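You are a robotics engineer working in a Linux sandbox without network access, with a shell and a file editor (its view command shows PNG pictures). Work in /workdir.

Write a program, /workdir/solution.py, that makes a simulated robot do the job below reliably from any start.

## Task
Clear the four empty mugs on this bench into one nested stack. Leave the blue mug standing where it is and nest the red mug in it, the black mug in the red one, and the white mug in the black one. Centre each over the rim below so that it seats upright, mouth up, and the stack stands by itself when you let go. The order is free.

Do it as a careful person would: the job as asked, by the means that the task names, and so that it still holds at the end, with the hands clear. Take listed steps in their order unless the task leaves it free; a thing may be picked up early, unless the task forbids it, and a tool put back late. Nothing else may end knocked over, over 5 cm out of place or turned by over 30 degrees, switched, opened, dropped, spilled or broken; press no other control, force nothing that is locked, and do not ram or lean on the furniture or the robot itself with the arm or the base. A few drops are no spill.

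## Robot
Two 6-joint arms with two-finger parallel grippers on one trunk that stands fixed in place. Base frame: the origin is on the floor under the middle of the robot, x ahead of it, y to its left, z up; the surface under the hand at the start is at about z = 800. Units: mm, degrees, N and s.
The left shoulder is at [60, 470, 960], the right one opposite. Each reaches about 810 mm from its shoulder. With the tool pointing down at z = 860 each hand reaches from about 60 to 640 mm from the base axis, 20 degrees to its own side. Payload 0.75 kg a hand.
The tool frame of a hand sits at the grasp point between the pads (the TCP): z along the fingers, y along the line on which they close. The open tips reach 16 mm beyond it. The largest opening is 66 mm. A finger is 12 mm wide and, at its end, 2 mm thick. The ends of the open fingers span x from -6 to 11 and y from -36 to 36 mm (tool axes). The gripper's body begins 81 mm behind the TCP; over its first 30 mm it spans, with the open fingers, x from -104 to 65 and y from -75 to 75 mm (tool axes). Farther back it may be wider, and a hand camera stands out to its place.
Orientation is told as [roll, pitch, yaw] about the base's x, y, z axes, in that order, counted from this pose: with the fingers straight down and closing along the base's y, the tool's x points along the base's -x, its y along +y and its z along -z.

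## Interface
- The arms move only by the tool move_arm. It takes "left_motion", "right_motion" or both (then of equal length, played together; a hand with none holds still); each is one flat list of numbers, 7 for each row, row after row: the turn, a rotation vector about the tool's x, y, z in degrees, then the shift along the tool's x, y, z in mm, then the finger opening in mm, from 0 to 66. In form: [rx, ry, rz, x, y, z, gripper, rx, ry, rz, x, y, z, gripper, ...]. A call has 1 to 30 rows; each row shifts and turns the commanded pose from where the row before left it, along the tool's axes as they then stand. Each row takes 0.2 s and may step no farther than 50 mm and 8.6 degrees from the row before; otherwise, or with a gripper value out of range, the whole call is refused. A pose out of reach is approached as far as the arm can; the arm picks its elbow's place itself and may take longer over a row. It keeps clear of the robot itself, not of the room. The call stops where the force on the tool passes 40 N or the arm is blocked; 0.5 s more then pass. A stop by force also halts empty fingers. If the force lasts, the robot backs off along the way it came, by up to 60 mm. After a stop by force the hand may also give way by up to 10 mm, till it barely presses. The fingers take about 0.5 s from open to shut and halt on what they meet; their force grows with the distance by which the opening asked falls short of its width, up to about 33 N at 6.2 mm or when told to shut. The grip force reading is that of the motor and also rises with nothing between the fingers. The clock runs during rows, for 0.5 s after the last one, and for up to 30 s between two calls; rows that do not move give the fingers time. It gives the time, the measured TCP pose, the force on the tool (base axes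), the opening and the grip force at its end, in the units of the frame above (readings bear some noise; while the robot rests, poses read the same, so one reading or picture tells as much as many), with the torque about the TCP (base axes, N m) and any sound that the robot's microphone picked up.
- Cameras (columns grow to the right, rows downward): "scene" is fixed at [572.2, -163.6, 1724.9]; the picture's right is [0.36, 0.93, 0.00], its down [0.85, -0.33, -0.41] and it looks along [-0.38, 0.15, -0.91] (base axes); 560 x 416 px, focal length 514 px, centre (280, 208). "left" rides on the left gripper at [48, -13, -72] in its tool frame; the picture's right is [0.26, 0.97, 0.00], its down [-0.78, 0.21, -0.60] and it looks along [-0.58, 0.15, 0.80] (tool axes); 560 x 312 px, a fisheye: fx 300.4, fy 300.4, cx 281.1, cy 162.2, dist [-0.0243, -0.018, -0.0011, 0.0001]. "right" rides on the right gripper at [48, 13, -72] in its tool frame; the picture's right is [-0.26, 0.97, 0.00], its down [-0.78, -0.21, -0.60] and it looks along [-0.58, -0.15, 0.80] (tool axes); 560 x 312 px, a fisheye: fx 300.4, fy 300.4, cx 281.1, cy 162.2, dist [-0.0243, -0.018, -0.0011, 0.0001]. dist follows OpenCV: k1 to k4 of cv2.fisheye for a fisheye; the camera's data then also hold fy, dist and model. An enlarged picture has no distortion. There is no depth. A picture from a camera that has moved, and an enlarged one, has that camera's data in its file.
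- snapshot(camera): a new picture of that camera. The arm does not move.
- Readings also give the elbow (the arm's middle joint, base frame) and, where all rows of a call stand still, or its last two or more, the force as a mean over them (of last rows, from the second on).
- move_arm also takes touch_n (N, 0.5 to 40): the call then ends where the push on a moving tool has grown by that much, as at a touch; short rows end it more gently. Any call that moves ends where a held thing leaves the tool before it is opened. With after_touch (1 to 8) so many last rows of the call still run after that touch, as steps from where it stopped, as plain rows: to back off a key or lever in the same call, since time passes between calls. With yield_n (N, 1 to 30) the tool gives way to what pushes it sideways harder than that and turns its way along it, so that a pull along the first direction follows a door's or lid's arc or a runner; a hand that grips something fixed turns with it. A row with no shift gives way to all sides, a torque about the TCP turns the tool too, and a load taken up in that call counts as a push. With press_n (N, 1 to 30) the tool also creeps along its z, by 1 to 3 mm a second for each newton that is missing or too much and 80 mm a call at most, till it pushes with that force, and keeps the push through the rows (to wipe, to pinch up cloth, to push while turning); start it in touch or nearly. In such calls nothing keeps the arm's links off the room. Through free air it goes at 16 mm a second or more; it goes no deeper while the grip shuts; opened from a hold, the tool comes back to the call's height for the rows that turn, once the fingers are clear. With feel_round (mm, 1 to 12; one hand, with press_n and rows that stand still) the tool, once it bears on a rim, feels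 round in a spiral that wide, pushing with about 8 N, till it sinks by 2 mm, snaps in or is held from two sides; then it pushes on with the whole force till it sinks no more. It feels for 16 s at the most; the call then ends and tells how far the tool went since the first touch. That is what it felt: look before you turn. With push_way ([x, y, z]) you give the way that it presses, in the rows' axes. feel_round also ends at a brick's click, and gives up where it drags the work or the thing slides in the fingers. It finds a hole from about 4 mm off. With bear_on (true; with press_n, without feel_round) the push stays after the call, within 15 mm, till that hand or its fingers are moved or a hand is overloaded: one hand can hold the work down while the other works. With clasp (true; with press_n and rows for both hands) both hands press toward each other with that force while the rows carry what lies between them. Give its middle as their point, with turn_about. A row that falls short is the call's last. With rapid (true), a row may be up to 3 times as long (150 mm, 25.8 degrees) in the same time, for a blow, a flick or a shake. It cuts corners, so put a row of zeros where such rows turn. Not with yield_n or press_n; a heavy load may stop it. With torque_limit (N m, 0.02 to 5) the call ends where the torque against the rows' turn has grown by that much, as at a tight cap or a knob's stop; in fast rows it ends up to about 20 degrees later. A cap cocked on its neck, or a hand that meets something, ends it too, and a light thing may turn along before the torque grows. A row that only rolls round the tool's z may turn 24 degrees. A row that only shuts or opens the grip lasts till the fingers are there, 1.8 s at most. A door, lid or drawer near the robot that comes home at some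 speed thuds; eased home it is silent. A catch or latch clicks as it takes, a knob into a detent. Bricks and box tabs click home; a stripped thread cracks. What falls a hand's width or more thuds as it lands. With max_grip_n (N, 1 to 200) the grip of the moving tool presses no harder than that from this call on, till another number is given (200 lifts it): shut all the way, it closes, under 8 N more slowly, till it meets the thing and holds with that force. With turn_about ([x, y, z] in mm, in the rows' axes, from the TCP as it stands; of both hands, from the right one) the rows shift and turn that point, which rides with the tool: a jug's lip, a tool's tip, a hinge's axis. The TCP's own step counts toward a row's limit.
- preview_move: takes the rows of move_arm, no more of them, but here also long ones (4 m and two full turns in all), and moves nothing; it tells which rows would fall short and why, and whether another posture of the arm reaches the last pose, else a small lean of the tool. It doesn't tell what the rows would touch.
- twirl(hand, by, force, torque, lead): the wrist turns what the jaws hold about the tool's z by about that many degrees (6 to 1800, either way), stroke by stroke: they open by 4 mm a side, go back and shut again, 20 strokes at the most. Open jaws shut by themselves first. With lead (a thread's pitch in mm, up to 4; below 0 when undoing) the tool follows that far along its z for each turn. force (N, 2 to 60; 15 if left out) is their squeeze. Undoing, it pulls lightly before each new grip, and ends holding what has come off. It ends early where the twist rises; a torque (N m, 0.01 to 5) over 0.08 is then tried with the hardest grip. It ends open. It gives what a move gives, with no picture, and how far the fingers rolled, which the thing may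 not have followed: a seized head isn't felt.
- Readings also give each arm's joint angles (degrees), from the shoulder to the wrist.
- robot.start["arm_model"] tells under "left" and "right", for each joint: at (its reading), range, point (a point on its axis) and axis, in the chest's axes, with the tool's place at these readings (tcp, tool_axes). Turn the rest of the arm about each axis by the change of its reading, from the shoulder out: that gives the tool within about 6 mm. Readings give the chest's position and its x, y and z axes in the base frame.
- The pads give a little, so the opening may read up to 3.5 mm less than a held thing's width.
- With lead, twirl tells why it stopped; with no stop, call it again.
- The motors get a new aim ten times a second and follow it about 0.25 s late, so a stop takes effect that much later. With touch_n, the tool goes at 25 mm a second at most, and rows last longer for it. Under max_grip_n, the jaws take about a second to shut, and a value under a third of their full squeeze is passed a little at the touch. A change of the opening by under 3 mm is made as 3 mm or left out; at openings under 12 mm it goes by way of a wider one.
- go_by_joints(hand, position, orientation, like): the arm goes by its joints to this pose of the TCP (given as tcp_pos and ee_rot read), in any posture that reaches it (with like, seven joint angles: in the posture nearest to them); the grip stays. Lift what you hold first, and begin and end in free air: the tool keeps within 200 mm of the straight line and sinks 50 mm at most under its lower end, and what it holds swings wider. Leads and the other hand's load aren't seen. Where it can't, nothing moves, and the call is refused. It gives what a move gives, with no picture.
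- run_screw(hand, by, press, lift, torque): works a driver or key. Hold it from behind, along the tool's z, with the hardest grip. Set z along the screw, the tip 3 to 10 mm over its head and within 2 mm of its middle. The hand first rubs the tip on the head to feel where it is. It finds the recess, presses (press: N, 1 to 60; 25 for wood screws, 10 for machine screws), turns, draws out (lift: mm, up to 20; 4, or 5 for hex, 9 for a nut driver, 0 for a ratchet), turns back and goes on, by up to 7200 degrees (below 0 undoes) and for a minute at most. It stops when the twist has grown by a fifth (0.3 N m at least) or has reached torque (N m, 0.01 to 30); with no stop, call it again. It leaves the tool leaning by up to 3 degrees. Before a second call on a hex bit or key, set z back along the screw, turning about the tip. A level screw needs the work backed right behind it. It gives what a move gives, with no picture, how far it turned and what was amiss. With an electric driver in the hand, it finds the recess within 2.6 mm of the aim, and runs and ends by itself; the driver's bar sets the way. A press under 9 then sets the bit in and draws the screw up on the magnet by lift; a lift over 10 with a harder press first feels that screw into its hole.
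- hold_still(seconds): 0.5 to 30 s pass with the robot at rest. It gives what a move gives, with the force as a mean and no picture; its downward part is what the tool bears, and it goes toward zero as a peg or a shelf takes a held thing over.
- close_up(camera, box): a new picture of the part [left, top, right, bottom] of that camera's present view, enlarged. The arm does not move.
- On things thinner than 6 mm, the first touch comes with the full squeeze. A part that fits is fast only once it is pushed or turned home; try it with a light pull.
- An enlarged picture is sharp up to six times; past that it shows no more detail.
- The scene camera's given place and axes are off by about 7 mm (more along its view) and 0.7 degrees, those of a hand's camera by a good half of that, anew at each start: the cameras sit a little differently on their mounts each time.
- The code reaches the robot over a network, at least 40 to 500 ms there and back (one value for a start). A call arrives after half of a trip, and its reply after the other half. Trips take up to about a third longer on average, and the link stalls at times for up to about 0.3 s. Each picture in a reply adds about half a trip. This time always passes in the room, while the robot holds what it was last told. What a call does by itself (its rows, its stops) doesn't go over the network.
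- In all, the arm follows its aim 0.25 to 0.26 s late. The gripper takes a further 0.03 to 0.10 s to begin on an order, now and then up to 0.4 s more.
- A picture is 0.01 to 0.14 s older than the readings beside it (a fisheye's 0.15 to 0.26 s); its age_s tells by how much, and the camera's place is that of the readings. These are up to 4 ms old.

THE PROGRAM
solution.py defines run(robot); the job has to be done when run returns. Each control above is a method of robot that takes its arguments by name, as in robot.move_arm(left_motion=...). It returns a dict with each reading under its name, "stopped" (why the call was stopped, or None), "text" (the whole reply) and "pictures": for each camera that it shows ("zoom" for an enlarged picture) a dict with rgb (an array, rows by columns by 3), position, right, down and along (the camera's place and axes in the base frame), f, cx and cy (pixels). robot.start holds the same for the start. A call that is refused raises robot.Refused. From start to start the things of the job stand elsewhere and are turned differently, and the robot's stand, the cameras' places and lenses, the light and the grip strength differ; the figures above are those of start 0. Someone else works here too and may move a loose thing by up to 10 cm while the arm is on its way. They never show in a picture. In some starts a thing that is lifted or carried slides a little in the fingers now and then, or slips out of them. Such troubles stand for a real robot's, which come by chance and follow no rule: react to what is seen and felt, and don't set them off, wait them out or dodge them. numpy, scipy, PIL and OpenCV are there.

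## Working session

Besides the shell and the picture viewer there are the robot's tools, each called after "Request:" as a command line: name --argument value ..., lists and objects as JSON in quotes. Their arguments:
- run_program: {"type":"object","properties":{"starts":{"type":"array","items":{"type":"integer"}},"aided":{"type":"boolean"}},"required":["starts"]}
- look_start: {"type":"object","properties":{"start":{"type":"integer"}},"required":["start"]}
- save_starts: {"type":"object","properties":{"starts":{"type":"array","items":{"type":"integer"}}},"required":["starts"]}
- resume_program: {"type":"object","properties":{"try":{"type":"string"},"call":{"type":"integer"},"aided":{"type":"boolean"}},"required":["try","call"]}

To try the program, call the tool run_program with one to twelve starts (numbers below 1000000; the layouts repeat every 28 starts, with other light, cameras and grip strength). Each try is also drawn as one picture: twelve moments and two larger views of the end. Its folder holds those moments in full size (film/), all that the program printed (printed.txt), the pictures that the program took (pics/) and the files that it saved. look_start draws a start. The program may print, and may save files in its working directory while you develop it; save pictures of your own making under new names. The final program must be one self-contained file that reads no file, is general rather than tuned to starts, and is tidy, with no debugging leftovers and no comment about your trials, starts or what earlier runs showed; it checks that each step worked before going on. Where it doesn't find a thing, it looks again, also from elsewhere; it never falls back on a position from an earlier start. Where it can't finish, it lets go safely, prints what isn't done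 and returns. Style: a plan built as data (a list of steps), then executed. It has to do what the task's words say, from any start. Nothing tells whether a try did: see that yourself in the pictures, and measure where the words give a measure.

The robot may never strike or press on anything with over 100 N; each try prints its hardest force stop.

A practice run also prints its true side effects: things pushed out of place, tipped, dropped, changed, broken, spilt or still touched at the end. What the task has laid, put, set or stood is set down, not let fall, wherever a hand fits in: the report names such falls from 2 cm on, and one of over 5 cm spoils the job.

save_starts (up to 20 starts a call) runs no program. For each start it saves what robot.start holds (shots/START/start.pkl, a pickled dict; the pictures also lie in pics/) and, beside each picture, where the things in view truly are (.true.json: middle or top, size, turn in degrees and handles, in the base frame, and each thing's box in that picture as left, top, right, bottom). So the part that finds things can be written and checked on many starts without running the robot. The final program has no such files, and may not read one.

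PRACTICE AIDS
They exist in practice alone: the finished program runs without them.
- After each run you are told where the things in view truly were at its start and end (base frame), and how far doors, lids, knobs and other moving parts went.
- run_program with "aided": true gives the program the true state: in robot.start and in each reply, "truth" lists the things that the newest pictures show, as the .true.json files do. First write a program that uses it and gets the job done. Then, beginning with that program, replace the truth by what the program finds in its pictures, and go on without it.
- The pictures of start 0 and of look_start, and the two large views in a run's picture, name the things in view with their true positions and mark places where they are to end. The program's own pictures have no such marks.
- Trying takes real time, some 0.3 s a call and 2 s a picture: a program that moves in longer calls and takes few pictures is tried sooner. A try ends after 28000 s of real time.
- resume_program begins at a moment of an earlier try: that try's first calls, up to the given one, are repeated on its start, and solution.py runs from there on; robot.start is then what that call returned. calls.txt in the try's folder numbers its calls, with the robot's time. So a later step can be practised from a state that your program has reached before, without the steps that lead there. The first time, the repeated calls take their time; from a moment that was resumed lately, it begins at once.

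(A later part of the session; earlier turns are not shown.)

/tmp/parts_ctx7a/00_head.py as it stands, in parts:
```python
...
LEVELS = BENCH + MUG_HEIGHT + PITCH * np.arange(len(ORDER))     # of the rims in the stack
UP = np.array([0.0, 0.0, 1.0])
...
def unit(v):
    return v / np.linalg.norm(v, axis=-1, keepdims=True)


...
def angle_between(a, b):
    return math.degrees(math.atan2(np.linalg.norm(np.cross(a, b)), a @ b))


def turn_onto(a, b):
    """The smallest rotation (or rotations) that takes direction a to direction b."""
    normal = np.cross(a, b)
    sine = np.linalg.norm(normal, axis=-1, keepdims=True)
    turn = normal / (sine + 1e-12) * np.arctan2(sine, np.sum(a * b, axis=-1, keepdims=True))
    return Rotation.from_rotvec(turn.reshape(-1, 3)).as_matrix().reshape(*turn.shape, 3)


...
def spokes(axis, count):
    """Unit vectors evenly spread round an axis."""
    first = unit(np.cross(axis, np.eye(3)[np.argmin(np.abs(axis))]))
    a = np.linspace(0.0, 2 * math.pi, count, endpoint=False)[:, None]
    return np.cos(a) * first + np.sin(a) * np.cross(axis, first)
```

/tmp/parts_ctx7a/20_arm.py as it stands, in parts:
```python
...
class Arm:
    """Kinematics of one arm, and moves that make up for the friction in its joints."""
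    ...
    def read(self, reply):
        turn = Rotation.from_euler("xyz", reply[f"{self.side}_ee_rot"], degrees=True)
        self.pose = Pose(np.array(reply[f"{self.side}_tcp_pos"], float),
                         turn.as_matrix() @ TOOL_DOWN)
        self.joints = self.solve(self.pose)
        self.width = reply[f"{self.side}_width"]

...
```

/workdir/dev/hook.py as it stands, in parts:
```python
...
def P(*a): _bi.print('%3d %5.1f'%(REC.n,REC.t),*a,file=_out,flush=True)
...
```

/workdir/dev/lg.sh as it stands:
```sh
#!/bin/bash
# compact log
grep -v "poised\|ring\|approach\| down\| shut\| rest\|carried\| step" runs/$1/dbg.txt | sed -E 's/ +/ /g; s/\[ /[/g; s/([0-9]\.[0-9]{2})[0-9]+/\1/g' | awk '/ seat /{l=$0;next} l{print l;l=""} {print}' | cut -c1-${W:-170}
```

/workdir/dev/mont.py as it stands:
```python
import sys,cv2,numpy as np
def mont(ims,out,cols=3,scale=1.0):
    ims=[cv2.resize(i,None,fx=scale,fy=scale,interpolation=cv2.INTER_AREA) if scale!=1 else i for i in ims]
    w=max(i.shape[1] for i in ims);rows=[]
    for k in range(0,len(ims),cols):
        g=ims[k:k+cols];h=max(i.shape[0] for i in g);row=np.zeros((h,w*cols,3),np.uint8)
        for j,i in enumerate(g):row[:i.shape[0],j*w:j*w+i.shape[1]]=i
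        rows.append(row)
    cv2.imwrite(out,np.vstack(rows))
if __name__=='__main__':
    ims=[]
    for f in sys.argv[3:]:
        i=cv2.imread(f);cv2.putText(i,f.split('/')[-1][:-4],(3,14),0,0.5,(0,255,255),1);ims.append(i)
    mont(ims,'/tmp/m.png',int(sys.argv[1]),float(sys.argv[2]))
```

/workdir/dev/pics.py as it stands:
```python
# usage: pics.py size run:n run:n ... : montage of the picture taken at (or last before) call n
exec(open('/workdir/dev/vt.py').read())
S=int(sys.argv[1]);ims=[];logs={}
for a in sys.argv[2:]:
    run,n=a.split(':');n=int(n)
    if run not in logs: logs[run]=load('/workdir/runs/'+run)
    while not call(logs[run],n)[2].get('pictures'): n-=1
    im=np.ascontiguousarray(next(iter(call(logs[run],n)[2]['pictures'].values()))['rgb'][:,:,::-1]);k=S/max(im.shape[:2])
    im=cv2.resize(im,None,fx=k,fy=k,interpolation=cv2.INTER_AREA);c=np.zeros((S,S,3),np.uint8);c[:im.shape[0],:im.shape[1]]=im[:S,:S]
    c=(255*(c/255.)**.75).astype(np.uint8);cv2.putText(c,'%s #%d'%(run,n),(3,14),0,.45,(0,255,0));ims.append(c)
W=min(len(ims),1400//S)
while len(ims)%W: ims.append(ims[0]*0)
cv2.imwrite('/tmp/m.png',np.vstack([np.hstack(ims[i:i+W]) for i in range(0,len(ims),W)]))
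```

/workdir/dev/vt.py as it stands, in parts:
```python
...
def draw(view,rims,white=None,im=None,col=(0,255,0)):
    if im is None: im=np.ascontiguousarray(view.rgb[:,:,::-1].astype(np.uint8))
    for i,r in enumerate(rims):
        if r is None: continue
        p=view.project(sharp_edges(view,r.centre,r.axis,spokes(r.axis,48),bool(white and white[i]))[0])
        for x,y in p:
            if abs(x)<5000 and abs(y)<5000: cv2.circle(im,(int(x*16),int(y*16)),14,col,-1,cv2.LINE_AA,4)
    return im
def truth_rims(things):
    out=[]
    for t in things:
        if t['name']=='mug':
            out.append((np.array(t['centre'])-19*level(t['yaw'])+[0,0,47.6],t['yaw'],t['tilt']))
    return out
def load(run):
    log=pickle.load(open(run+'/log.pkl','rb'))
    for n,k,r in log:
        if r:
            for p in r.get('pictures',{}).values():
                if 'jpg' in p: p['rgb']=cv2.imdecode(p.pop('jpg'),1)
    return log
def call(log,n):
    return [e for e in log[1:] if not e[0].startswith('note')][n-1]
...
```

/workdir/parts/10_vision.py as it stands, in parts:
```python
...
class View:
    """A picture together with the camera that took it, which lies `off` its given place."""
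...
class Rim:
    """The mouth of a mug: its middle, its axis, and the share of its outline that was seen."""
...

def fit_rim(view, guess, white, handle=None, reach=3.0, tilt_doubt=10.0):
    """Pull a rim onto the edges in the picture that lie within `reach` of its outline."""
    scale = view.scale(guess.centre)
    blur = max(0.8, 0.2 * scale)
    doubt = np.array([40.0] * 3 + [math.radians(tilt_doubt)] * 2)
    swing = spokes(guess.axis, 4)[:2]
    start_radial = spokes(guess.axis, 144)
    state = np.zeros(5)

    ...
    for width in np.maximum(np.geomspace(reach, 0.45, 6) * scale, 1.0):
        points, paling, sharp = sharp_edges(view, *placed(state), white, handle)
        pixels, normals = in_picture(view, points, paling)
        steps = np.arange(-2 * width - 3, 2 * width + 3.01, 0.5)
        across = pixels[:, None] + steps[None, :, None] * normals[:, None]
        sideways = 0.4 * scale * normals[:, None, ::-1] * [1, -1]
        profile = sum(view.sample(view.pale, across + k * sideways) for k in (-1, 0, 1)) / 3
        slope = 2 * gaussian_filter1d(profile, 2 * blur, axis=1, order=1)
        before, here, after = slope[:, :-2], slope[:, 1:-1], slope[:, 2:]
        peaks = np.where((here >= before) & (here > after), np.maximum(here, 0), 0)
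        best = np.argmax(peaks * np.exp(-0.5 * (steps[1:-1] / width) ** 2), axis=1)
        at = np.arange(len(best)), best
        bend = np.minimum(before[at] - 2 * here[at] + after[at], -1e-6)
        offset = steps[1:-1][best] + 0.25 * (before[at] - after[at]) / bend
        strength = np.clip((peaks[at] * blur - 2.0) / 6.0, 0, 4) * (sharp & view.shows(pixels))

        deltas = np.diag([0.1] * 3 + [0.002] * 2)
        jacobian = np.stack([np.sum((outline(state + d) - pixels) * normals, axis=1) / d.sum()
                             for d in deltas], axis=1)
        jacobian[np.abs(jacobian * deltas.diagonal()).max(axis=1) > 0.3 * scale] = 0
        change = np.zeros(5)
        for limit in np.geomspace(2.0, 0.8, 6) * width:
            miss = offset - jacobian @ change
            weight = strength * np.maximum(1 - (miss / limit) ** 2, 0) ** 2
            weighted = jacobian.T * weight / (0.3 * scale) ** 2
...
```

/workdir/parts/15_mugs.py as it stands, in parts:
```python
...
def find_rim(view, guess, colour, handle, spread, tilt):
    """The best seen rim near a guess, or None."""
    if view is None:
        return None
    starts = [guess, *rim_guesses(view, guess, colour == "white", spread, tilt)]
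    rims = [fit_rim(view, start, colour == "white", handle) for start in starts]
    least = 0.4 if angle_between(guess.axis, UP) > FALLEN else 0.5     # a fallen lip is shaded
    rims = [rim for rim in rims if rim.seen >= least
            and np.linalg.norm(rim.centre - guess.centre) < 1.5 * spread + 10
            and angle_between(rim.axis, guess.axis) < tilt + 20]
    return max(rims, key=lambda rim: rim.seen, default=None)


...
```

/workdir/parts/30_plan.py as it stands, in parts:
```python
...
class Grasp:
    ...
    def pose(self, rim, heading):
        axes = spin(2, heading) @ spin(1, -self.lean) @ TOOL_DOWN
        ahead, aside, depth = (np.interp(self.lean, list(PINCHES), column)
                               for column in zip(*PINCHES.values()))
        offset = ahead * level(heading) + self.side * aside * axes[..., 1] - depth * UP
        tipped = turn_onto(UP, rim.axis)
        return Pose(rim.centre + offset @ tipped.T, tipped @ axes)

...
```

Request:
run_program --starts '[114,115,120,121,122,123]' --aided true

```text
start 114: the program ran to its end; ended at 417 s after 240 calls; force stops 0; side effects: none; picture: runs/032_start114/film.png
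truly, at the start (base frame, mm): mug middle [359.0, 204.0, 847.0], turned -30.0 degrees; mug middle [379.0, 30.0, 847.0], turned 17.0 degrees; mug middle [523.0, 24.0, 847.0], turned 92.0 degrees; mug middle [453.0, -200.0, 847.0], turned 26.0 degrees; blue second plug middle [602.0, 208.0, 807.0], turned 0.0 degrees; blue patch lead middle [640.0, 63.0, 804.0]
truly, at the end (base frame, mm): mug middle [366.0, 7.0, 939.0], turned -77.0 degrees; mug middle [379.0, 30.0, 847.0], turned 17.0 degrees; mug middle [362.0, 42.0, 1030.0], turned 92.0 degrees; mug middle [362.0, 46.0, 1121.0], turned 90.0 degrees
truly, parts that move: session bench purple drawer slides from 0 (shut) to 340 (open) mm: 0 at the start, 0 to 0 on the way, 0 at the end; session bench black drawer slides from 0 (shut) to 340 (open) mm: 0 at the start, 0 to 0 on the way, 0 at the end; lead tester power switch turns from 0 (shut) to 50 (open) degrees: -0 at the start, -0 to -0 on the way, -0 at the end; session bench grey drawer slides from 0 (shut) to 340 (open) mm: 0 at the start, 0 to 0 on the way, 0 at the end; television remote mute button slides from 0 (shut) to 3 (open) mm: -0 at the start, -0 to -0 on the way, -0 at the end; lead tester test button slides from 0 (shut) to 3 (open) mm: -0 at the start, -0 to -0 on the way, -0 at the end
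The four mugs stand in one stack.

start 115: the program ran to its end; ended at 322 s after 216 calls; force stops 0; side effects: none; picture: runs/032_start115/film.png
truly, at the start (base frame, mm): mug middle [333.0, 103.0, 847.0], turned -163.0 degrees; mug middle [312.0, -75.0, 847.0], turned -177.0 degrees; mug middle [491.0, -49.0, 847.0], turned -77.0 degrees; mug middle [301.0, -258.0, 847.0], turned -23.0 degrees; rehearsal cassette middle [557.0, -200.0, 805.0], turned -89.0 degrees; blue second plug middle [552.0, 158.0, 807.0], turned 0.0 degrees; old drive middle [607.0, -360.0, 873.0], turned -90.0 degrees; blue patch lead middle [590.0, 13.0, 804.0]; blank cassette middle [647.0, -210.0, 805.0], turned -86.0 degrees; session bench purple drawer middle [406.0, -30.0, 678.0], slid to 0.0 (shut 0.0, open 340.0)
truly, at the end (base frame, mm): mug middle [324.0, -91.0, 939.0], turned -109.0 degrees; mug middle [312.0, -76.0, 847.0], turned -176.0 degrees; mug middle [338.0, -89.0, 1030.0], turned -55.0 degrees; mug middle [338.0, -60.0, 1122.0], turned 56.0 degrees; red foam windscreen middle [552.0, -475.0, 835.0]; green preamp end plug middle [537.0, 552.0, 810.0], turned 0.0 degrees
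truly, parts that move: session bench purple drawer slides from 0 (shut) to 340 (open) mm: 0 at the start, 0 to 0 on the way, 0 at the end; lead tester test button slides from 0 (shut) to 3 (open) mm: -0 at the start, -0 to -0 on the way, -0 at the end; session bench grey drawer slides from 0 (shut) to 340 (open) mm: 0 at the start, 0 to 0 on the way, 0 at the end; television remote mute button slides from 0 (shut) to 3 (open) mm: -0 at the start, -0 to -0 on the way, -0 at the end
The four mugs stand in one stack.

start 120: the program ran to its end; ended at 485 s after 310 calls; force stops 0; side effects: none; picture: runs/032_start120/film.png
truly, at the start (base frame, mm): mug middle [302.0, 229.0, 847.0], turned -179.0 degrees; mug middle [389.0, -38.0, 847.0], turned 39.0 degrees; mug middle [391.0, 127.0, 847.0], turned 3.0 degrees; mug middle [303.0, -264.0, 847.0], turned -46.0 degrees; blue second plug middle [552.0, 208.0, 807.0], turned 0.0 degrees; blue first plug middle [627.0, 218.0, 807.0], turned 0.0 degrees; rehearsal cassette middle [557.0, -150.0, 805.0], turned -89.0 degrees; blue patch lead middle [590.0, 63.0, 804.0]; microphone lead middle [589.0, 431.0, 805.0]
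truly, at the end (base frame, mm): mug middle [361.0, -61.0, 939.0], turned -139.0 degrees; mug middle [389.0, -38.0, 847.0], turned 39.0 degrees; mug middle [389.0, -62.0, 1030.0], turned -40.0 degrees; mug middle [360.0, -62.0, 1121.0], turned -148.0 degrees; red foam windscreen middle [552.0, -425.0, 835.0]
truly, parts that move: session bench purple drawer slides from 0 (shut) to 340 (open) mm: 0 at the start, 0 to 0 on the way, 0 at the end; session bench black drawer slides from 0 (shut) to 340 (open) mm: 0 at the start, 0 to 0 on the way, 0 at the end; lead tester test button slides from 0 (shut) to 3 (open) mm: -0 at the start, -0 to -0 on the way, -0 at the end; session bench grey drawer slides from 0 (shut) to 340 (open) mm: 0 at the start, 0 to 0 on the way, 0 at the end
Setback: the mugs no longer stand as planned.
Setback: the black mug is not where it was.
Setback: the black mug is not where it was.
Setback: the black mug is not where it was.
Setback: the black mug is not where it was.
The four mugs stand in one stack.

start 121: the program ran to its end; ended at 265 s after 149 calls; force stops 0; side effects: none; picture: runs/032_start121/film.png
truly, at the start (base frame, mm): mug middle [319.0, 175.0, 847.0], turned 106.0 degrees; mug middle [304.0, -69.0, 847.0], turned 25.0 degrees; mug middle [462.0, -35.0, 847.0], turned 90.0 degrees; mug middle [410.0, -372.0, 847.0], turned -45.0 degrees; rehearsal cassette middle [557.0, -200.0, 805.0], turned -89.0 degrees; blue second plug middle [552.0, 158.0, 807.0], turned 0.0 degrees; old drive middle [607.0, -360.0, 873.0], turned -90.0 degrees; blue patch lead middle [590.0, 13.0, 804.0]; session bench purple drawer middle [406.0, -30.0, 678.0], slid to 0.0 (shut 0.0, open 340.0); blank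 cassette middle [647.0, -210.0, 805.0], turned -86.0 degrees
truly, at the end (base frame, mm): mug middle [270.0, -79.0, 938.0], turned -173.0 degrees; mug middle [304.0, -69.0, 847.0], turned 26.0 degrees; mug middle [287.0, -61.0, 1030.0], turned 82.0 degrees; mug middle [292.0, -63.0, 1122.0], turned 65.0 degrees; red foam windscreen middle [552.0, -475.0, 835.0]
truly, parts that move: session bench purple drawer slides from 0 (shut) to 340 (open) mm: 0 at the start, 0 to 0 on the way, 0 at the end; session bench black drawer slides from 0 (shut) to 340 (open) mm: 0 at the start, 0 to 0 on the way, 0 at the end; lead tester power switch turns from 0 (shut) to 50 (open) degrees: -0 at the start, -0 to -0 on the way, -0 at the end; lead tester test button slides from 0 (shut) to 3 (open) mm: -0 at the start, -0 to -0 on the way, -0 at the end; session bench grey drawer slides from 0 (shut) to 340 (open) mm: 0 at the start, 0 to 0 on the way, 0 at the end
The four mugs stand in one stack.

start 122: the program ran to its end; ended at 364 s after 227 calls; force stops 0; side effects: none; picture: runs/032_start122/film.png
truly, at the start (base frame, mm): mug middle [418.0, 175.0, 847.0], turned -56.0 degrees; mug middle [286.0, 98.0, 847.0], turned -77.0 degrees; mug middle [463.0, 25.0, 847.0], turned -103.0 degrees; mug middle [377.0, -126.0, 847.0], turned 125.0 degrees; blue second plug middle [552.0, 208.0, 807.0], turned 0.0 degrees; rehearsal cassette middle [557.0, -150.0, 805.0], turned -89.0 degrees; blue patch lead middle [590.0, 63.0, 804.0]; blue first plug middle [627.0, 218.0, 807.0], turned 0.0 degrees; session bench purple drawer middle [406.0, 20.0, 678.0], slid to 0.0 (shut 0.0, open 340.0); old drive middle [607.0, -310.0, 873.0], turned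 -90.0 degrees
truly, at the end (base frame, mm): mug middle [284.0, 97.0, 938.0], turned -82.0 degrees; mug middle [286.0, 98.0, 847.0], turned -77.0 degrees; mug middle [286.0, 94.0, 1030.0], turned -76.0 degrees; mug middle [275.0, 128.0, 1121.0], turned 109.0 degrees; red foam windscreen middle [552.0, -425.0, 835.0]; green preamp end plug middle [537.0, 602.0, 810.0], turned 0.0 degrees
truly, parts that move: session bench purple drawer slides from 0 (shut) to 340 (open) mm: 0 at the start, 0 to 0 on the way, 0 at the end; session bench black drawer slides from 0 (shut) to 340 (open) mm: 0 at the start, 0 to 0 on the way, 0 at the end; green microphone end plug release tab turns from 0 (shut) to 9 (open) degrees: -0 at the start, -0 to -0 on the way, -0 at the end; lead tester test button slides from 0 (shut) to 3 (open) mm: -0 at the start, -0 to -0 on the way, -0 at the end; lead tester power switch turns from 0 (shut) to 50 (open) degrees: -0 at the start, -0 to -0 on the way, -0 at the end; session bench grey drawer slides from 0 (shut) to 340 (open) mm: 0 at the start, 0 to 0 on the way, 0 at the end; cassette record key slides from 0 (shut) to 3 (open) mm: -0 at the start, -0 to -0 on the way, -0 at the end
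The four mugs stand in one stack.

start 123: the program ran to its end; ended at 363 s after 235 calls; force stops 0; side effects: none; picture: runs/032_start123/film.png
truly, at the start (base frame, mm): mug middle [410.0, 331.0, 847.0], turned 152.0 degrees; mug middle [409.0, -57.0, 847.0], turned -81.0 degrees; mug middle [507.0, 114.0, 847.0], turned 47.0 degrees; mug middle [478.0, -309.0, 847.0], turned -92.0 degrees; blue second plug middle [602.0, 208.0, 807.0], turned 0.0 degrees; rehearsal cassette middle [607.0, -150.0, 805.0], turned -89.0 degrees
truly, at the end (base frame, mm): mug middle [391.0, -49.0, 938.0], turned -147.0 degrees; mug middle [409.0, -57.0, 847.0], turned -81.0 degrees; mug middle [413.0, -23.0, 1027.0], turned 62.0 degrees; mug middle [425.0, -21.0, 1120.0], turned 10.0 degrees
truly, parts that move: session bench black drawer slides from 0 (shut) to 340 (open) mm: 0 at the start, 0 to 0 on the way, 0 at the end; session bench purple drawer slides from 0 (shut) to 340 (open) mm: 0 at the start, 0 to 0 on the way, 0 at the end; lead tester test button slides from 0 (shut) to 3 (open) mm: -0 at the start, -0 to -0 on the way, -0 at the end; session bench grey drawer slides from 0 (shut) to 340 (open) mm: 0 at the start, 0 to 0 on the way, 0 at the end; television remote mute button slides from 0 (shut) to 3 (open) mm: -0 at the start, -0 to -0 on the way, -0 at the end
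The four mugs stand in one stack.
```

```bash
cd /workdir && W=175 sh dev/lg.sh 032_start120 | sed -n '5,32p'; echo; W=175 sh dev/lg.sh 032_start123 | tail -30
```

```text
 35 61.4 seat off [0.5 -1.5 2.3] tilt [-0.1 0.3] seen0.81 tcp [407.5 -21.6 977.6] w6.3 F[3. -3. 6.] T:(376 -49 987 t0) (374 -49 895 t0)
 36 64.0 opened 0 tcp [407.5 -21.5 977.2] w16.2 F[-2. 1. -0.]
 40 68.3 seat off [0.1 -1. 1.8] tilt [-0.4 0.5] seen0.97 tcp [405.8 -20.5 1040.1] w30.4 F[-14. 22. -9.] 
 57 81.1 survey white [289 -247 895] h314 t0 black [373 126 895] h-84 t43 blue [374 -46 895] h40 t0 red [374 -46 986] h222 t0 
 57 81.1 SETBACK the mugs no longer stand as planned 
 71 81.1 survey white [289 -247 895] h316 t0 black [373 127 895] h-84 t43 blue [374 -46 895] h40 t0 red [374 -46 986] h222 t0 
 71 81.1 choose left 35.0 1 -20.0 -100.0 goal [380. 120. 895.] cost3.8
 74 114.1 SETBACK the black mug is not where it was tcp [359. 124.9 959.9] w41.9 F[2. -4. 6.]
 90 122.7 survey white [289 -247 895] h316 t0 black [373 126 895] h-84 t43 blue [374 -46 895] h40 t0 red [374 -46 986] h222 t0 
 90 122.7 choose left 25.0 1 -30.0 -90.0 goal [380. 120. 895.] cost3.9
 93 151.0 SETBACK the black mug is not where it was tcp [374.5 124.3 962.2] w41.9 F[-10. 16. -2.]
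110 159.6 survey white [289 -247 895] h316 t0 black [373 127 895] h-84 t43 blue [374 -46 895] h40 t0 red [374 -46 986] h222 t0 
110 159.6 choose left -45.0 -1 170.0 80.0 goal [380. 120. 895.] cost4.3
114 192.7 SETBACK the black mug is not where it was tcp [340.3 122.8 963. ] w41.9 F[-0. -0. 4.]
131 208.6 survey white [289 -247 895] h316 t0 black [373 126 895] h-83 t43 blue [374 -46 895] h40 t0 red [374 -46 986] h222 t0 
131 208.6 choose left 45.0 1 -30.0 -100.0 goal [380. 120. 895.] cost4.3
134 239.4 SETBACK the black mug is not where it was tcp [361.6 130.7 965.2] w41.9 F[2. -2. 6.]
152 247.9 survey white [289 -247 895] h316 t0 black [373 127 895] h-84 t43 blue [374 -46 895] h40 t0 red [374 -46 986] h222 t0 
152 247.9 push left [299.7 124.6 848. ] [361. 114.6 848. ] 3 
175 282.2 survey white [289 -247 895] h316 t0 black [396 124 895] h10 t0 blue [374 -46 895] h40 t0 red [374 -46 986] h222 t0 T:(395 121 894 t0)
180 282.2 survey white [289 -247 895] h314 t0 black [396 124 895] h10 t0 blue [374 -46 895] h40 t0 red [374 -46 986] h222 t0 
180 282.2 choose left 45.0 1 20.0 -40.0 goal [373.8 -45.6 1076. ] cost7.8
192 321.4 lifted tcp [397.5 170.3 917.3] w5.9 F[0. 2. -14.]
199 338.0 watch seen1.00 1.00 [376.2 -44.5 991.2] [376.2 -44.7 991.3] [0.4 -1.4] [0.3 -1.3]
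238 369.9 seat off [-0.3 -0.4 1.7] tilt [0. 0.2] seen0.79 tcp [402.2 -16.6 1072.1] w5.3 F[15. -24. 6.] T:(374 -49 1077 t1)
239 372.8 opened 0 tcp [402. -16.6 1072. ] w16.5 F[-0. -1. -0.]
243 377.0 seat off [-0.5 -0.2 1.6] tilt [0.1 0.1] seen0.98 tcp [401.1 -17.1 1139.1] w30.4 F[7. -10. 0.] 
260 390.1 survey white [290 -244 895] h314 t0 blue [375 -42 895] h40 t0 red [375 -43 986] h222 t0 black [376 -44 1076] h320 t0 

 36 63.2 seat off [0.5 -1.5 1.2] tilt [-0.3 0.4] seen0.79 tcp [437.2 -8.9 978.3] w6.0 F[7. -9. 9.] T:(407 -39 986 t0) (406 -38 895 t1)
 37 65.3 opened 0 tcp [436.4 -8.9 977.8] w16.0 F[2. -2. 4.]
 41 69.7 seat off [0.1 -0.2 0.9] tilt [-0.6 0.2] seen0.99 tcp [435.6 -8.1 1040. ] w30.0 F[-0. -1. -9.] 
 58 83.0 survey white [485 -297 895] h270 t0 black [499 97 895] h48 t0 blue [410 -44 895] h280 t0 red [409 -44 986] h214 t0 
 58 83.0 choose left 45.0 -1 -90.0 -70.0 goal [409. -43.8 1076. ] cost9.3
 71 113.2 lifted tcp [463.7 93.2 927. ] w6.9 F[7. -4. -10.]
 78 127.8 watch seen0.99 0.99 [410.9 -27. 996.6] [411. -27. 996.6] [-0.8 -2.2] [-0.8 -2.1]
 95 145.9 seat off [0.3 0. 2.5] tilt [-0.4 -0.1] seen0.76 tcp [377. -50.5 1072.9] w6.8 F[10. -13. -2.] T:(405 -41 1080 t1)
 96 147.9 opened 0 tcp [376.9 -49.5 1079.1] w15.9 F[16. -19. 6.]
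101 150.9 seat off [-2.7 -3.8 1.9] tilt [2.9 3.2] seen0.81 tcp [378.2 -50.3 1072.4] w15.9 F[-4. 7. 1.] 
106 161.4 watch seen1.00 1.00 [411.6 -29.7 996.5] [411.5 -30.1 996.8] [0.1 -4.6] [0.2 -4.5]
114 173.7 seat off [0.5 0.4 0.3] tilt [-0.3 -0.3] seen0.69 tcp [380.6 -56.2 1069.8] w7.3 F[16. -25. 5.] T:(406 -38 986 t2) (406 -43 1077 t1)
115 175.8 opened 0 tcp [379.9 -55.7 1074.4] w16.2 F[8. -13. 1.]
119 180.2 seat off [-0.7 -1.7 1.7] tilt [0.2 0. ] seen1.00 tcp [378.4 -54.2 1141.3] w30.3 F[-14. 20. -13.] 
134 193.1 survey white [484 -295 895] h270 t0 blue [410 -42 895] h280 t0 red [409 -42 986] h214 t0 black [410 -46 1076] h60 t0 
134 193.1 choose right 45.0 1 -20.0 70.0 goal [410. -46.2 1166.5] cost9.2
145 222.3 lifted tcp [490.8 -251.2 916.6] w7.9 F[0. -2. -14.]
152 240.2 watch seen0.98 0.98 [406.3 -42.1 1073.4] [406.4 -42. 1073.3] [3.5 0.8] [3.5 0.8]
171 265.3 seat off [-0.7 -0.2 1.4] tilt [0.3 0.1] seen0.56 tcp [368.6 -19.6 1172. ] w7.5 F[16. 20. 10.] T:(403 -37 1173 t2)
172 267.4 opened 0 tcp [368.1 -21.6 1178.9] w15.6 F[13. 15. 10.]
177 271.3 seat off [-16.7 28.2 2.6] tilt [9.4 -5.5] seen0.74 tcp [374.2 -4.8 1183.1] w15.6 F[-7. -10. -7.] T:(406 -37 986 t3) (402 -33 1075 t10)
182 281.8 watch seen0.90 0.90 [406.7 -21.2 1071.6] [406.6 -21.1 1071.8] [6.3 13.6] [6.3 13.6]
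194 298.4 seat off [-1.3 -0. 1.7] tilt [-0.8 0.2] seen0.80 tcp [365.9 -19. 1178. ] w3.5 F[-10. -10. -8.] T:(406 -38 985 t1) (403 -37 1074 t9) (406 -25 1167 t1)
195 300.7 opened 0 tcp [366.4 -18.2 1176.2] w16.5 F[-12. -12. -12.]
200 304.4 seat off [-0.8 4.8 1. ] tilt [-0.3 3.8] seen0.75 tcp [368.6 -7.8 1172.8] w16.5 F[-13. -16. -14.] 
205 314.9 watch seen1.00 1.00 [405.1 -23.6 1072.3] [405.2 -23.8 1071.9] [5.1 13.2] [5. 13.2]
215 330.0 seat off [-0.2 -0.1 2.4] tilt [-0.4 -0. ] seen0.70 tcp [368.5 -10.7 1175. ] w4.5 F[13. 15. 8.] T:(406 -39 985 t2) (404 -40 1074 t9) (406 -28 1167 t0)
216 332.3 opened 0 tcp [368.5 -11.4 1176.1] w15.5 F[8. 9. 3.]
220 337.0 seat off [-0.4 2. 1.9] tilt [-0. 2.] seen0.87 tcp [368.5 -11.8 1238.6] w30.6 F[-13. -17. -19.] 
235 351.4 survey blue [409 -40 895] h280 t0 red [409 -41 986] h214 t0 black [409 -45 1076] h60 t0 white [409 -23 1166] h10 t1 
```

```bash
cd /workdir && awk '$1>=152 && $1<=186' runs/032_start123/dbg.txt | sed -E 's/ +/ /g; s/\[ /[/g' | cut -c1-170; awk '$1>=41 && $1<=57' runs/032_start120/dbg.txt | sed -E 's/ +/ /g; s/\[ /[/g; s/([0-9]\.[0-9]{2})[0-9]+/\1/g' | cut -c1-90; python3 dev/pics.py 360 032_start123:171 032_start123:173 032_start123:175 032_start123:177
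```

```text
152 240.2 watch seen0.98 0.98 [406.3 -42.1 1073.4] [406.4 -42. 1073.3] [3.5 0.8] [3.5 0.8]
154 245.3 seat off [4. 4.7 38.6] tilt [-0.1 -0.8] seen0.69 tcp [377.6 -25.4 1200.7] w7.7 F[-9. -14. -13.] T:(413 -43 1204 t1)
155 245.3 seat off [4.1 5.9 39.1] tilt [-0.1 -1.1] seen0.74 tcp [377.6 -25.4 1200.7] w7.7 F[-9. -14. -13.] T:(413 -42 1205 t1)
157 251.8 seat off [9.9 -8.3 -0.4] tilt [-0.9 1.3] seen0.56 tcp [376.8 -26.3 1169.4] w7.7 F[17. 18. 10.] T:(412 -44 1173 t0)
159 254.0 seat off [7.1 -6. 10.3] tilt [-0.5 1. ] seen0.59 tcp [375.4 -25.4 1179.1] w7.7 F[-14. -16. -17.] T:(410 -43 1182 t1)
161 256.4 seat off [0.5 -1.1 24.5] tilt [-0.3 0.4] seen0.59 tcp [369. -20.8 1193.4] w7.7 F[-14. -17. -19.] T:(404 -38 1196 t1)
163 259.0 seat off [0.9 -1.2 8.5] tilt [0. -0.3] seen0.55 tcp [369.3 -21.5 1178.5] w7.5 F[16. 19. 10.] T:(404 -38 1181 t2)
165 260.6 seat off [0.4 1.3 9.4] tilt [-0.4 -0.3] seen0.56 tcp [368.7 -19. 1179.1] w7.5 F[-13. -16. -16.] T:(403 -36 1182 t2)
167 262.1 seat off [-1.1 -1.2 3.7] tilt [0.3 0.3] seen0.55 tcp [368.1 -20.3 1174.3] w7.5 F[3. 6. 4.] T:(402 -37 1176 t2)
169 263.7 seat off [-1.5 -0.6 3.7] tilt [0.5 0.2] seen0.55 tcp [367.7 -19.9 1174.3] w7.5 F[12. 14. 7.] 
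171 265.3 seat off [-0.7 -0.2 1.4] tilt [0.3 0.1] seen0.56 tcp [368.6 -19.6 1172. ] w7.5 F[16. 20. 10.] T:(403 -37 1173 t2)
172 267.4 opened 0 tcp [368.1 -21.6 1178.9] w15.6 F[13. 15. 10.]
173 267.4 seat off [-16.7 28. 2.5] tilt [9.3 -5.6] seen0.77 tcp [368.1 -21.6 1178.9] w15.6 F[13. 15. 10.] T:(405 -37 986 t3) (402 -33 1075 t9) (399 -22 1164 t11)
175 269.7 seat off [-16.5 28. 2.3] tilt [9.4 -5.6] seen0.73 tcp [373.2 -6.6 1182.8] w15.6 F[-11. -16. -12.] 
177 271.3 seat off [-16.7 28.2 2.6] tilt [9.4 -5.5] seen0.74 tcp [374.2 -4.8 1183.1] w15.6 F[-7. -10. -7.] T:(406 -37 986 t3) (402 -33 1075 t10)
182 281.8 watch seen0.90 0.90 [406.7 -21.2 1071.6] [406.6 -21.1 1071.8] [6.3 13.6] [6.3 13.6]
184 288.9 seat off [2.8 5.5 20.5] tilt [3.6 2.8] seen0.77 tcp [378.5 -8.4 1199. ] w3.5 F[-16. -19. -20.] T:(406 -37 986 t2) (404 -35 1073 t13) (414 -18 1184 t5)
186 291.1 seat off [3. 1.5 22.5] tilt [0.5 0.1] seen0.81 tcp [372.6 -17.4 1199.2] w3.5 F[18. 18. 12.] T:(412 -24 1187 t1)
 45 81.1 ring scene white [289. -246.6 896.5] 0.90
 48 81.1 ring scene blue [374.2 -42.8 871.8] 0.43
 50 81.1 rest [292.3 294.6 860. ] 43.0 77.0 0.17 
 51 81.1 rest [374.9 -45.2 847.5] 0.0 0.0 0.53 
 52 81.1 rest [348.6 145.4 860. ] 43.0 -35.00 0.37 
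 53 81.1 rest [291.8 350.6 860. ] 43.0 74.0 0.17 
 54 81.1 rest [374.4 -44.8 847.5] 0.0 0.0 0.53 
 55 81.1 rest [191.7 232.8 839. ] 90.0 -6.99 0.20 
 56 81.1 rest [369.1 158.6 860. ] 43.0 -84.00 0.59 
 57 81.1 rest [367.4 -27.3 847.5] 0.0 0.0 0.51 
 57 81.1 survey white [289 -247 895] h314 t0 black [373 126 895] h-84 t43 blue [374 -46 89
 57 81.1 SETBACK the mugs no longer stand as planned 
```

View /tmp/m.png

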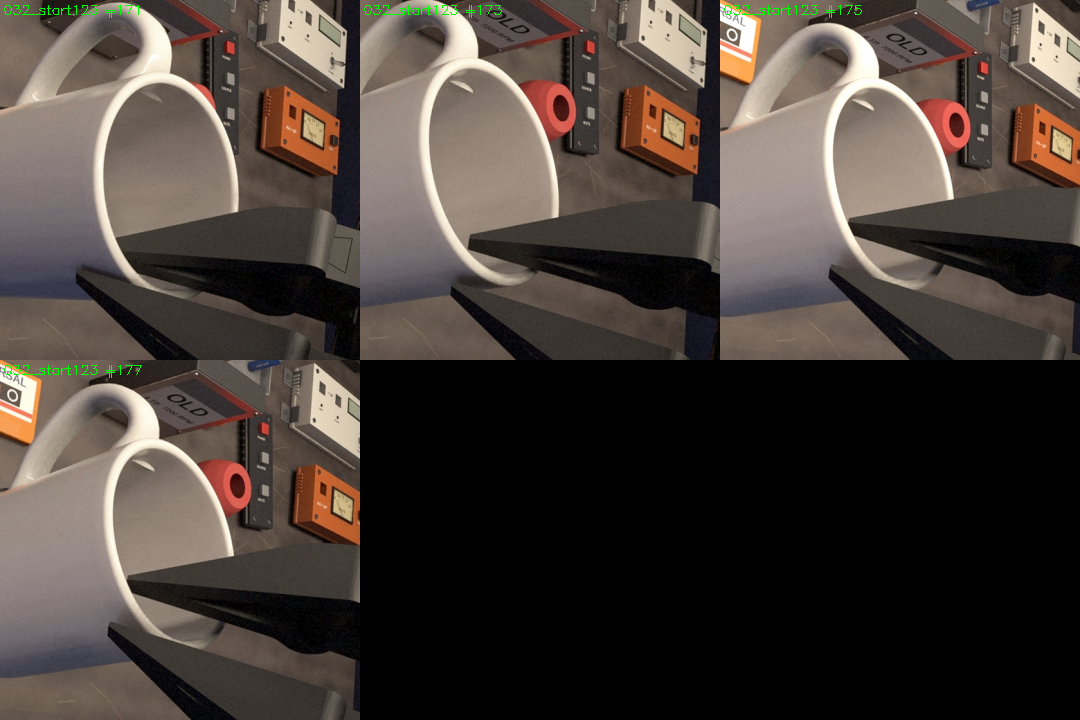

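```bash
cd /workdir && cat > /tmp/t.py <<'E'
exec(open('/workdir/dev/vt.py').read())
L=load('runs/032_start123');n=0;ims=[]
for name,k,r in L[1:]:
    if r is not None:
        n+=1
        if name=='close_up': z=r['pictures']['zoom']
    elif name=='note:seat' and n in (154,155,157,171):
        c,a=k['top']
        if 'off_' not in dir():
            class R:pass
            rr=R();rr.start=L[0][2];arm=Arm(rr,'left');arm.read(call(L,149)[2] if 'left_tcp_pos' in call(L,149)[2] else call(L,148)[2]);off_=arm.pose.axes@arm.mount
        v=View(z,off_);g=Rim(c,a);s=unit(c-v.eye)
        print(n,c,np.degrees(a[:2]),'sight',s,'dist %.0f'%np.linalg.norm(c-v.eye),' '.join('%d:%.2f>%.1f'%(d,(f:=fit_rim(v,Rim(c+d*s,a),True,None)).seen,(f.centre-c)@s) for d in range(-24,25,6)))
        if n in (155,171): ims.append(draw(v,[g],[True]))
cv2.imwrite('/tmp/m.png',cv2.resize(np.hstack([i[:min(j.shape[0] for j in ims)] for i in ims]),None,fx=1.2,fy=1.2))
E
python3 /tmp/t.py
```

```text
154 [ 417.65  -36.94 1201.92] [ 3.22 -0.01] sight [ 0.26 -0.8  -0.54] dist 252 -24:0.71>0.9 -18:0.71>0.9 -12:0.71>0.9 -6:0.70>0.9 0:0.70>0.9 6:0.70>0.9 12:0.70>1.0 18:0.70>1.0 24:0.69>1.0
155 [ 417.65  -36.13 1202.34] [ 3.14 -0.28] sight [ 0.27 -0.8  -0.54] dist 251 -24:0.76>0.9 -18:0.76>0.9 -12:0.76>0.9 -6:0.76>1.0 0:0.75>1.0 6:0.74>1.0 12:0.74>1.0 18:0.74>1.0 24:0.74>1.0
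157 [ 419.95  -47.07 1162.81] [2.38 2.03] sight [ 0.24 -0.75 -0.62] dist 282 -24:0.56>1.2 -18:0.56>1.1 -12:0.56>1.1 -6:0.55>1.1 0:0.55>1.0 6:0.54>1.0 12:0.54>1.0 18:0.54>1.0 24:0.54>1.0
171 [ 411.44  -40.89 1165.01] [3.59 0.84] sight [ 0.22 -0.75 -0.63] dist 274 -24:0.56>1.2 -18:0.56>1.1 -12:0.55>1.1 -6:0.55>1.1 0:0.53>1.1 6:0.53>1.1 12:0.53>1.1 18:0.53>1.0 24:0.53>1.0
```

View /tmp/m.png

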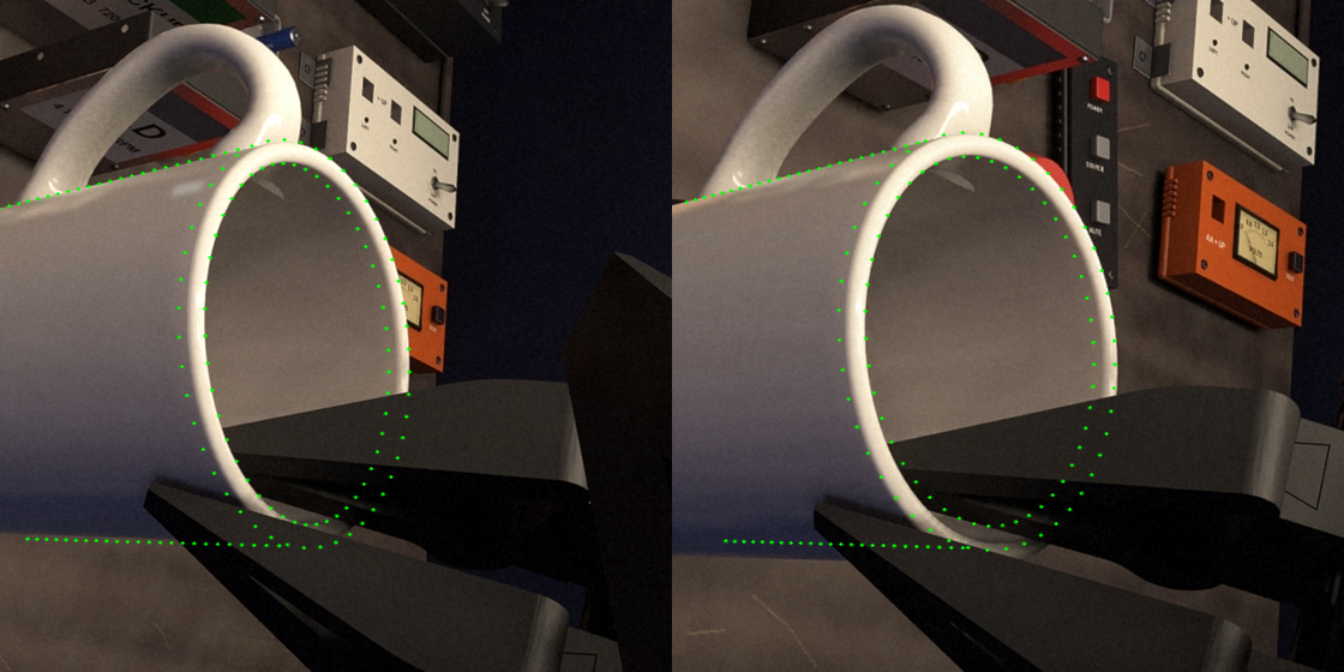

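```bash
cd /workdir && cat > dev/seatdata2.py <<'E'
# white/black/red seat pictures with the true offset of the rims -> /tmp/seat2.pkl
exec(open('/workdir/dev/vt.py').read())
D=[]
for d in sorted(sum([glob.glob('/workdir/runs/%s_start*'%a) for a in sys.argv[1:]],[])):
    L=pickle.load(open(d+'/log.pkl','rb'));n=0;known={};cnt=0
    for name,k,r in L[1:]:
        if r is not None:
            n+=1
            if r.get('truth'): T=truth_rims(r['truth'])
            if name=='close_up': z=r['pictures']['zoom'];cam=k['camera'];TT=truth_rims(r.get('truth') or [])
        elif name=='note:watch': bz,bT=z,TT
        elif name=='note:seat':
            b=k['base'][0];t=k['top'][0]
            tb=min(bT,key=lambda m:np.linalg.norm(m[0]-b),default=None);tt=min(TT,key=lambda m:np.linalg.norm(m[0]-t),default=None)
            if tb is None or tt is None or np.linalg.norm(tb[0]-b)>45 or np.linalg.norm(tt[0]-t)>45 or tt[2]>6 or tb[2]>3: continue
            D.append(dict(run=d[14:],n=n,z=z,top=k['top'],base=k['base'],tb=tb,tt=tt,storey=int(np.argmin(abs(LEVELS-tb[0][2])))+1,bz=bz))
print(len(D),[sum(d['storey']==s for d in D) for s in (1,2,3)]);pickle.dump([d for d in D if d['storey']==3],open('/tmp/seat2.pkl','wb'))
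E
python3 dev/seatdata2.py 028 029 030 032; cat > dev/seatres2.py <<'E'
exec(open('/workdir/dev/vt.py').read())
from multiprocessing import Pool
if len(sys.argv)>1: exec(open(sys.argv[1]).read())
D=pickle.load(open('/tmp/seat2.pkl','rb'))
def V(z): return View(dict(z,rgb=cv2.imdecode(z['jpg'],1)))
def one(d):
    v=V(d['z']);bv=V(d['bz']);rng=np.random.default_rng(d['n'])
    b=find_rim(bv,Rim(*d['base']),'black',d['tb'][1],12,2)
    if b is None: return [np.nan]*4
    g=Rim(d['top'][0]-d['base'][0]+b.centre+rng.normal(0,2,3),unit(d['top'][1]+rng.normal(0,.02,3)))
    r=find_rim(v,g,'white',d['tt'][1],10,5)
    if r is None: return [np.nan]*4
    s=unit(r.centre-v.eye);true=d['tt'][0]-d['tb'][0];e=turn_onto(b.axis,UP)@(r.centre-b.centre)-true
    return [e@s,np.linalg.norm(e[:2]),angle_between(r.axis,b.axis)-d['tt'][2],r.seen]
with Pool(2) as P: R=np.array(P.map(one,D))
ok=~np.isnan(R[:,0]);print('n',len(R),'lost',(~ok).sum(),'|depth|',np.percentile(abs(R[ok,0]),[50,80,95,99]),'xy',np.percentile(R[ok,1],[50,80,95,99]),'seen',np.percentile(R[ok,3],[1,5,50]))
runs=sorted({d['run'] for d in D});o=[]
for x in runs:
    m=np.array([d['run']==x for d in D])&ok
    if m.any() and np.percentile(R[m,1],80)>4.2: o.append('%s:%.1f/%.1f/%.2f'%(x.replace('_start','s'),np.median(R[m,0]),np.percentile(R[m,1],80),np.median(R[m,3])))
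print(' '.join(o))
E
cat > /tmp/v1.py <<'E'
s=open('/workdir/parts/10_vision.py').read()
s=s.replace("        before, here, after = slope","        slope[2*len(start_radial):] = np.abs(slope[2*len(start_radial):])\n        before, here, after = slope")
exec(s)
E
time python3 dev/seatres2.py; python3 dev/seatres2.py /tmp/v1.py
```

```text
852 [328, 309, 215]
n 215 lost 0 |depth| [2.52 4.43 6.11 9.19] xy [3.29 5.54 7.73 9.73] seen [0.54 0.77 0.82]
028s101:-3.4/5.9/0.85 028s103:-1.8/4.6/0.80 029s109:-4.8/8.1/0.82 029s110:2.9/6.5/0.81 029s111:-3.4/4.3/0.83 029s113:-4.7/5.3/0.80 030s117:-2.7/6.7/0.81 032s114:-5.2/6.3/0.87 032s120:-2.3/5.9/0.82 032s123:8.8/8.0/0.55
n 215 lost 0 |depth| [2.5  4.25 5.86 9.25] xy [3.29 5.5  7.73 9.73] seen [0.54 0.76 0.82]
028s101:-3.4/5.9/0.85 028s103:-1.7/4.6/0.80 029s109:-4.8/8.1/0.82 029s110:2.9/6.5/0.81 029s113:-4.6/5.2/0.80 030s117:-2.7/6.7/0.81 032s114:-5.2/6.2/0.87 032s120:-2.3/5.9/0.81 032s123:8.7/8.1/0.56
real	0m47.745s
user	1m29.434s
sys	0m0.399s
```

```bash
cd /workdir && cat > /tmp/t.py <<'E'
exec(open('/workdir/dev/vt.py').read())
exec(open('/tmp/v1.py').read().replace("exec(s)","s=s.replace('    rings = on_line','    global DB;DB=pixels,on_line,strength,offset,normals\\n    rings = on_line');exec(s)"))
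D=pickle.load(open('/tmp/seat2.pkl','rb'))
def V(z): return View(dict(z,rgb=cv2.imdecode(z['jpg'],1)))
d=[d for d in D if d['run']=='032_start123' and d['n']==171][0]
v=V(d['z']);b=find_rim(V(d['bz']),Rim(*d['base']),'black',d['tb'][1],12,2);c=d['top'][0]-d['base'][0]+b.centre;s=unit(c-v.eye);ims=[]
for back,reach in ((0,3),(-9,3)):
    r=fit_rim(v,Rim(c+back*s,d['top'][1]),True,d['tt'][1],reach);print((r.centre-c)@s,r.seen)
    px,on,st,off,nm=DB;im=cv2.resize(np.ascontiguousarray(v.rgb[:,:,::-1].astype(np.uint8)),None,fx=2,fy=2)
    for p,o,t,f,n in zip(px,on,st,off,nm):
        if t>0: cv2.circle(im,tuple(((p+f*n)*2+.5).astype(int)),2,(0,255,0) if o else (0,0,255),-1)
    ims.append(im[150:1050,:850])
cv2.imwrite('/tmp/m.png',ims[0])
E
python3 /tmp/t.py
```

```text
0.00393173683013914 0.5416666666666666
0.029734168746941007 0.5555555555555556
```

View /tmp/m.png

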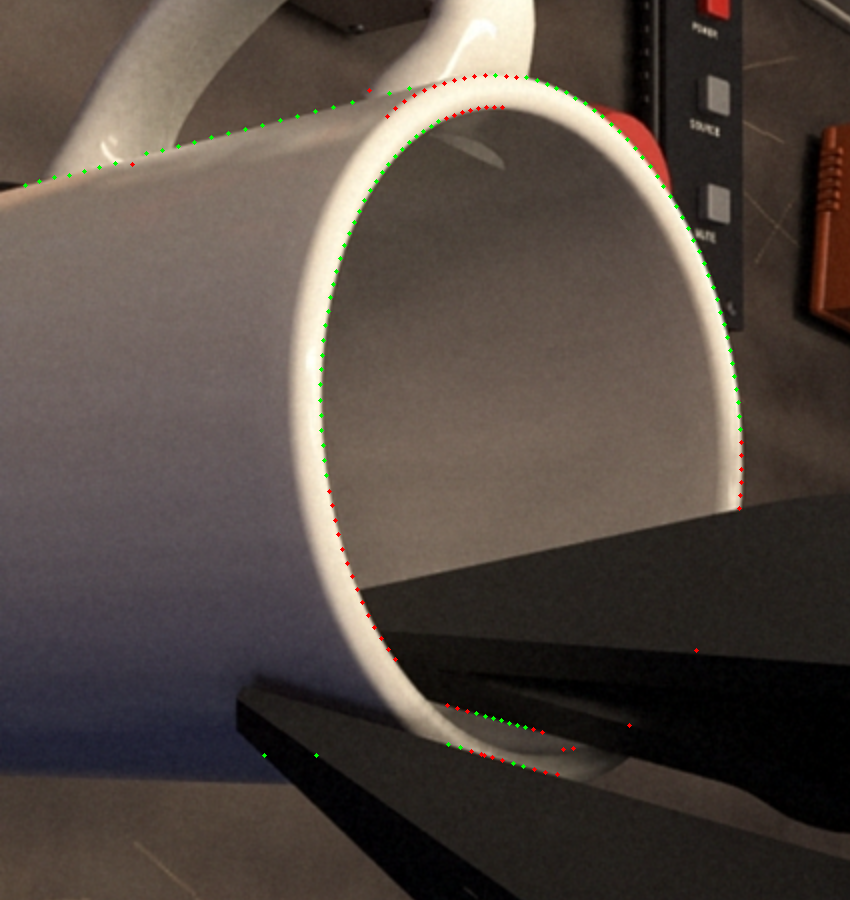

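```bash
cd /workdir && cat > /tmp/v2.py <<'E'
s=open('/workdir/parts/10_vision.py').read()
s=s.replace("        before, here, after = slope","        slope[2*len(start_radial):] = np.abs(slope[2*len(start_radial):])\n        before, here, after = slope")
s=s.replace("reach=3.0, tilt_doubt=10.0):","reach=3.0, tilt_doubt=10.0, muted=np.zeros(3)):")
s=s.replace("        deltas = np.diag","        if width > 0.7 * scale:\n            strength *= (points - guess.centre) @ muted < 25\n        deltas = np.diag")
exec(s)
s=open('/workdir/parts/15_mugs.py').read()
s=s.replace("    return max(rims, key=lambda rim: rim.seen, default=None)","""    if not rims: return None
    best=max(rims, key=lambda rim: rim.seen)
    return max([best]+[fit_rim(view,best,colour=='white',handle,muted=m) for m in spokes(best.axis,6)], key=lambda rim: rim.seen)""")
exec(s)
E
python3 dev/seatres2.py /tmp/v2.py; sed -i '2d' /tmp/v2.py;  python3 dev/seatres2.py /tmp/v2.py
```

```text
n 215 lost 0 |depth| [2.5  3.9  5.16 6.38] xy [3.09 5.44 7.48 9.73] seen [0.74 0.77 0.82]
028s101:-3.4/5.9/0.85 028s103:-1.7/4.6/0.80 029s109:-4.8/8.1/0.82 029s110:2.9/6.5/0.81 029s113:-4.6/5.2/0.80 030s117:-2.7/6.7/0.81 032s114:-5.2/6.2/0.87 032s120:-2.3/5.9/0.81
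n 215 lost 0 |depth| [2.52 4.03 5.18 6.37] xy [3.22 5.44 7.47 9.73] seen [0.74 0.77 0.82]
028s101:-3.4/5.9/0.85 028s103:-1.8/4.6/0.80 029s109:-4.8/8.1/0.82 029s110:2.9/6.5/0.81 029s111:-3.4/4.3/0.84 029s113:-4.7/5.3/0.80 030s117:-2.7/6.7/0.81 032s114:-5.2/6.3/0.87 032s120:-2.3/5.9/0.82
```

```bash
cd /workdir && python3 - <<'E'
import glob,re
for f in sorted(glob.glob('runs/0*/dbg.txt')):
    rests=[];seen=set()
    for l in open(f):
        w=l.replace('[',' ').replace(']',' ').split()
        if len(w)>2 and w[2]=='rest': rests.append([float(v) for v in w[3:9]])
        if len(w)>2 and w[2]=='survey':
            m=re.search(r'(\w+) \[[^\]]*\] h\S+ t4[23]',l)
            if m and m[1] not in seen and rests:
                seen.add(m[1]);print(f[5:-8],m[1],'%.2f'%max(r[5] for r in rests if r[3]==43),l[l.find('T:'):].strip()[:70] if 'T:' in l else '')
            rests=[]
E
```

```text
016_start15 white 0.60 T:(463 -167 894 t0)
022_start20 white 0.57 T:(332 -71 1165 t15)
026_start21 red 0.90 T:(441 189 892 t41)
030_start115 white 0.75 T:(210 -197 896 t28)
031_start9 black 0.73 T:(287 -76 894 t0) (422 -50 890 t52)
032_start120 black 0.59 
```

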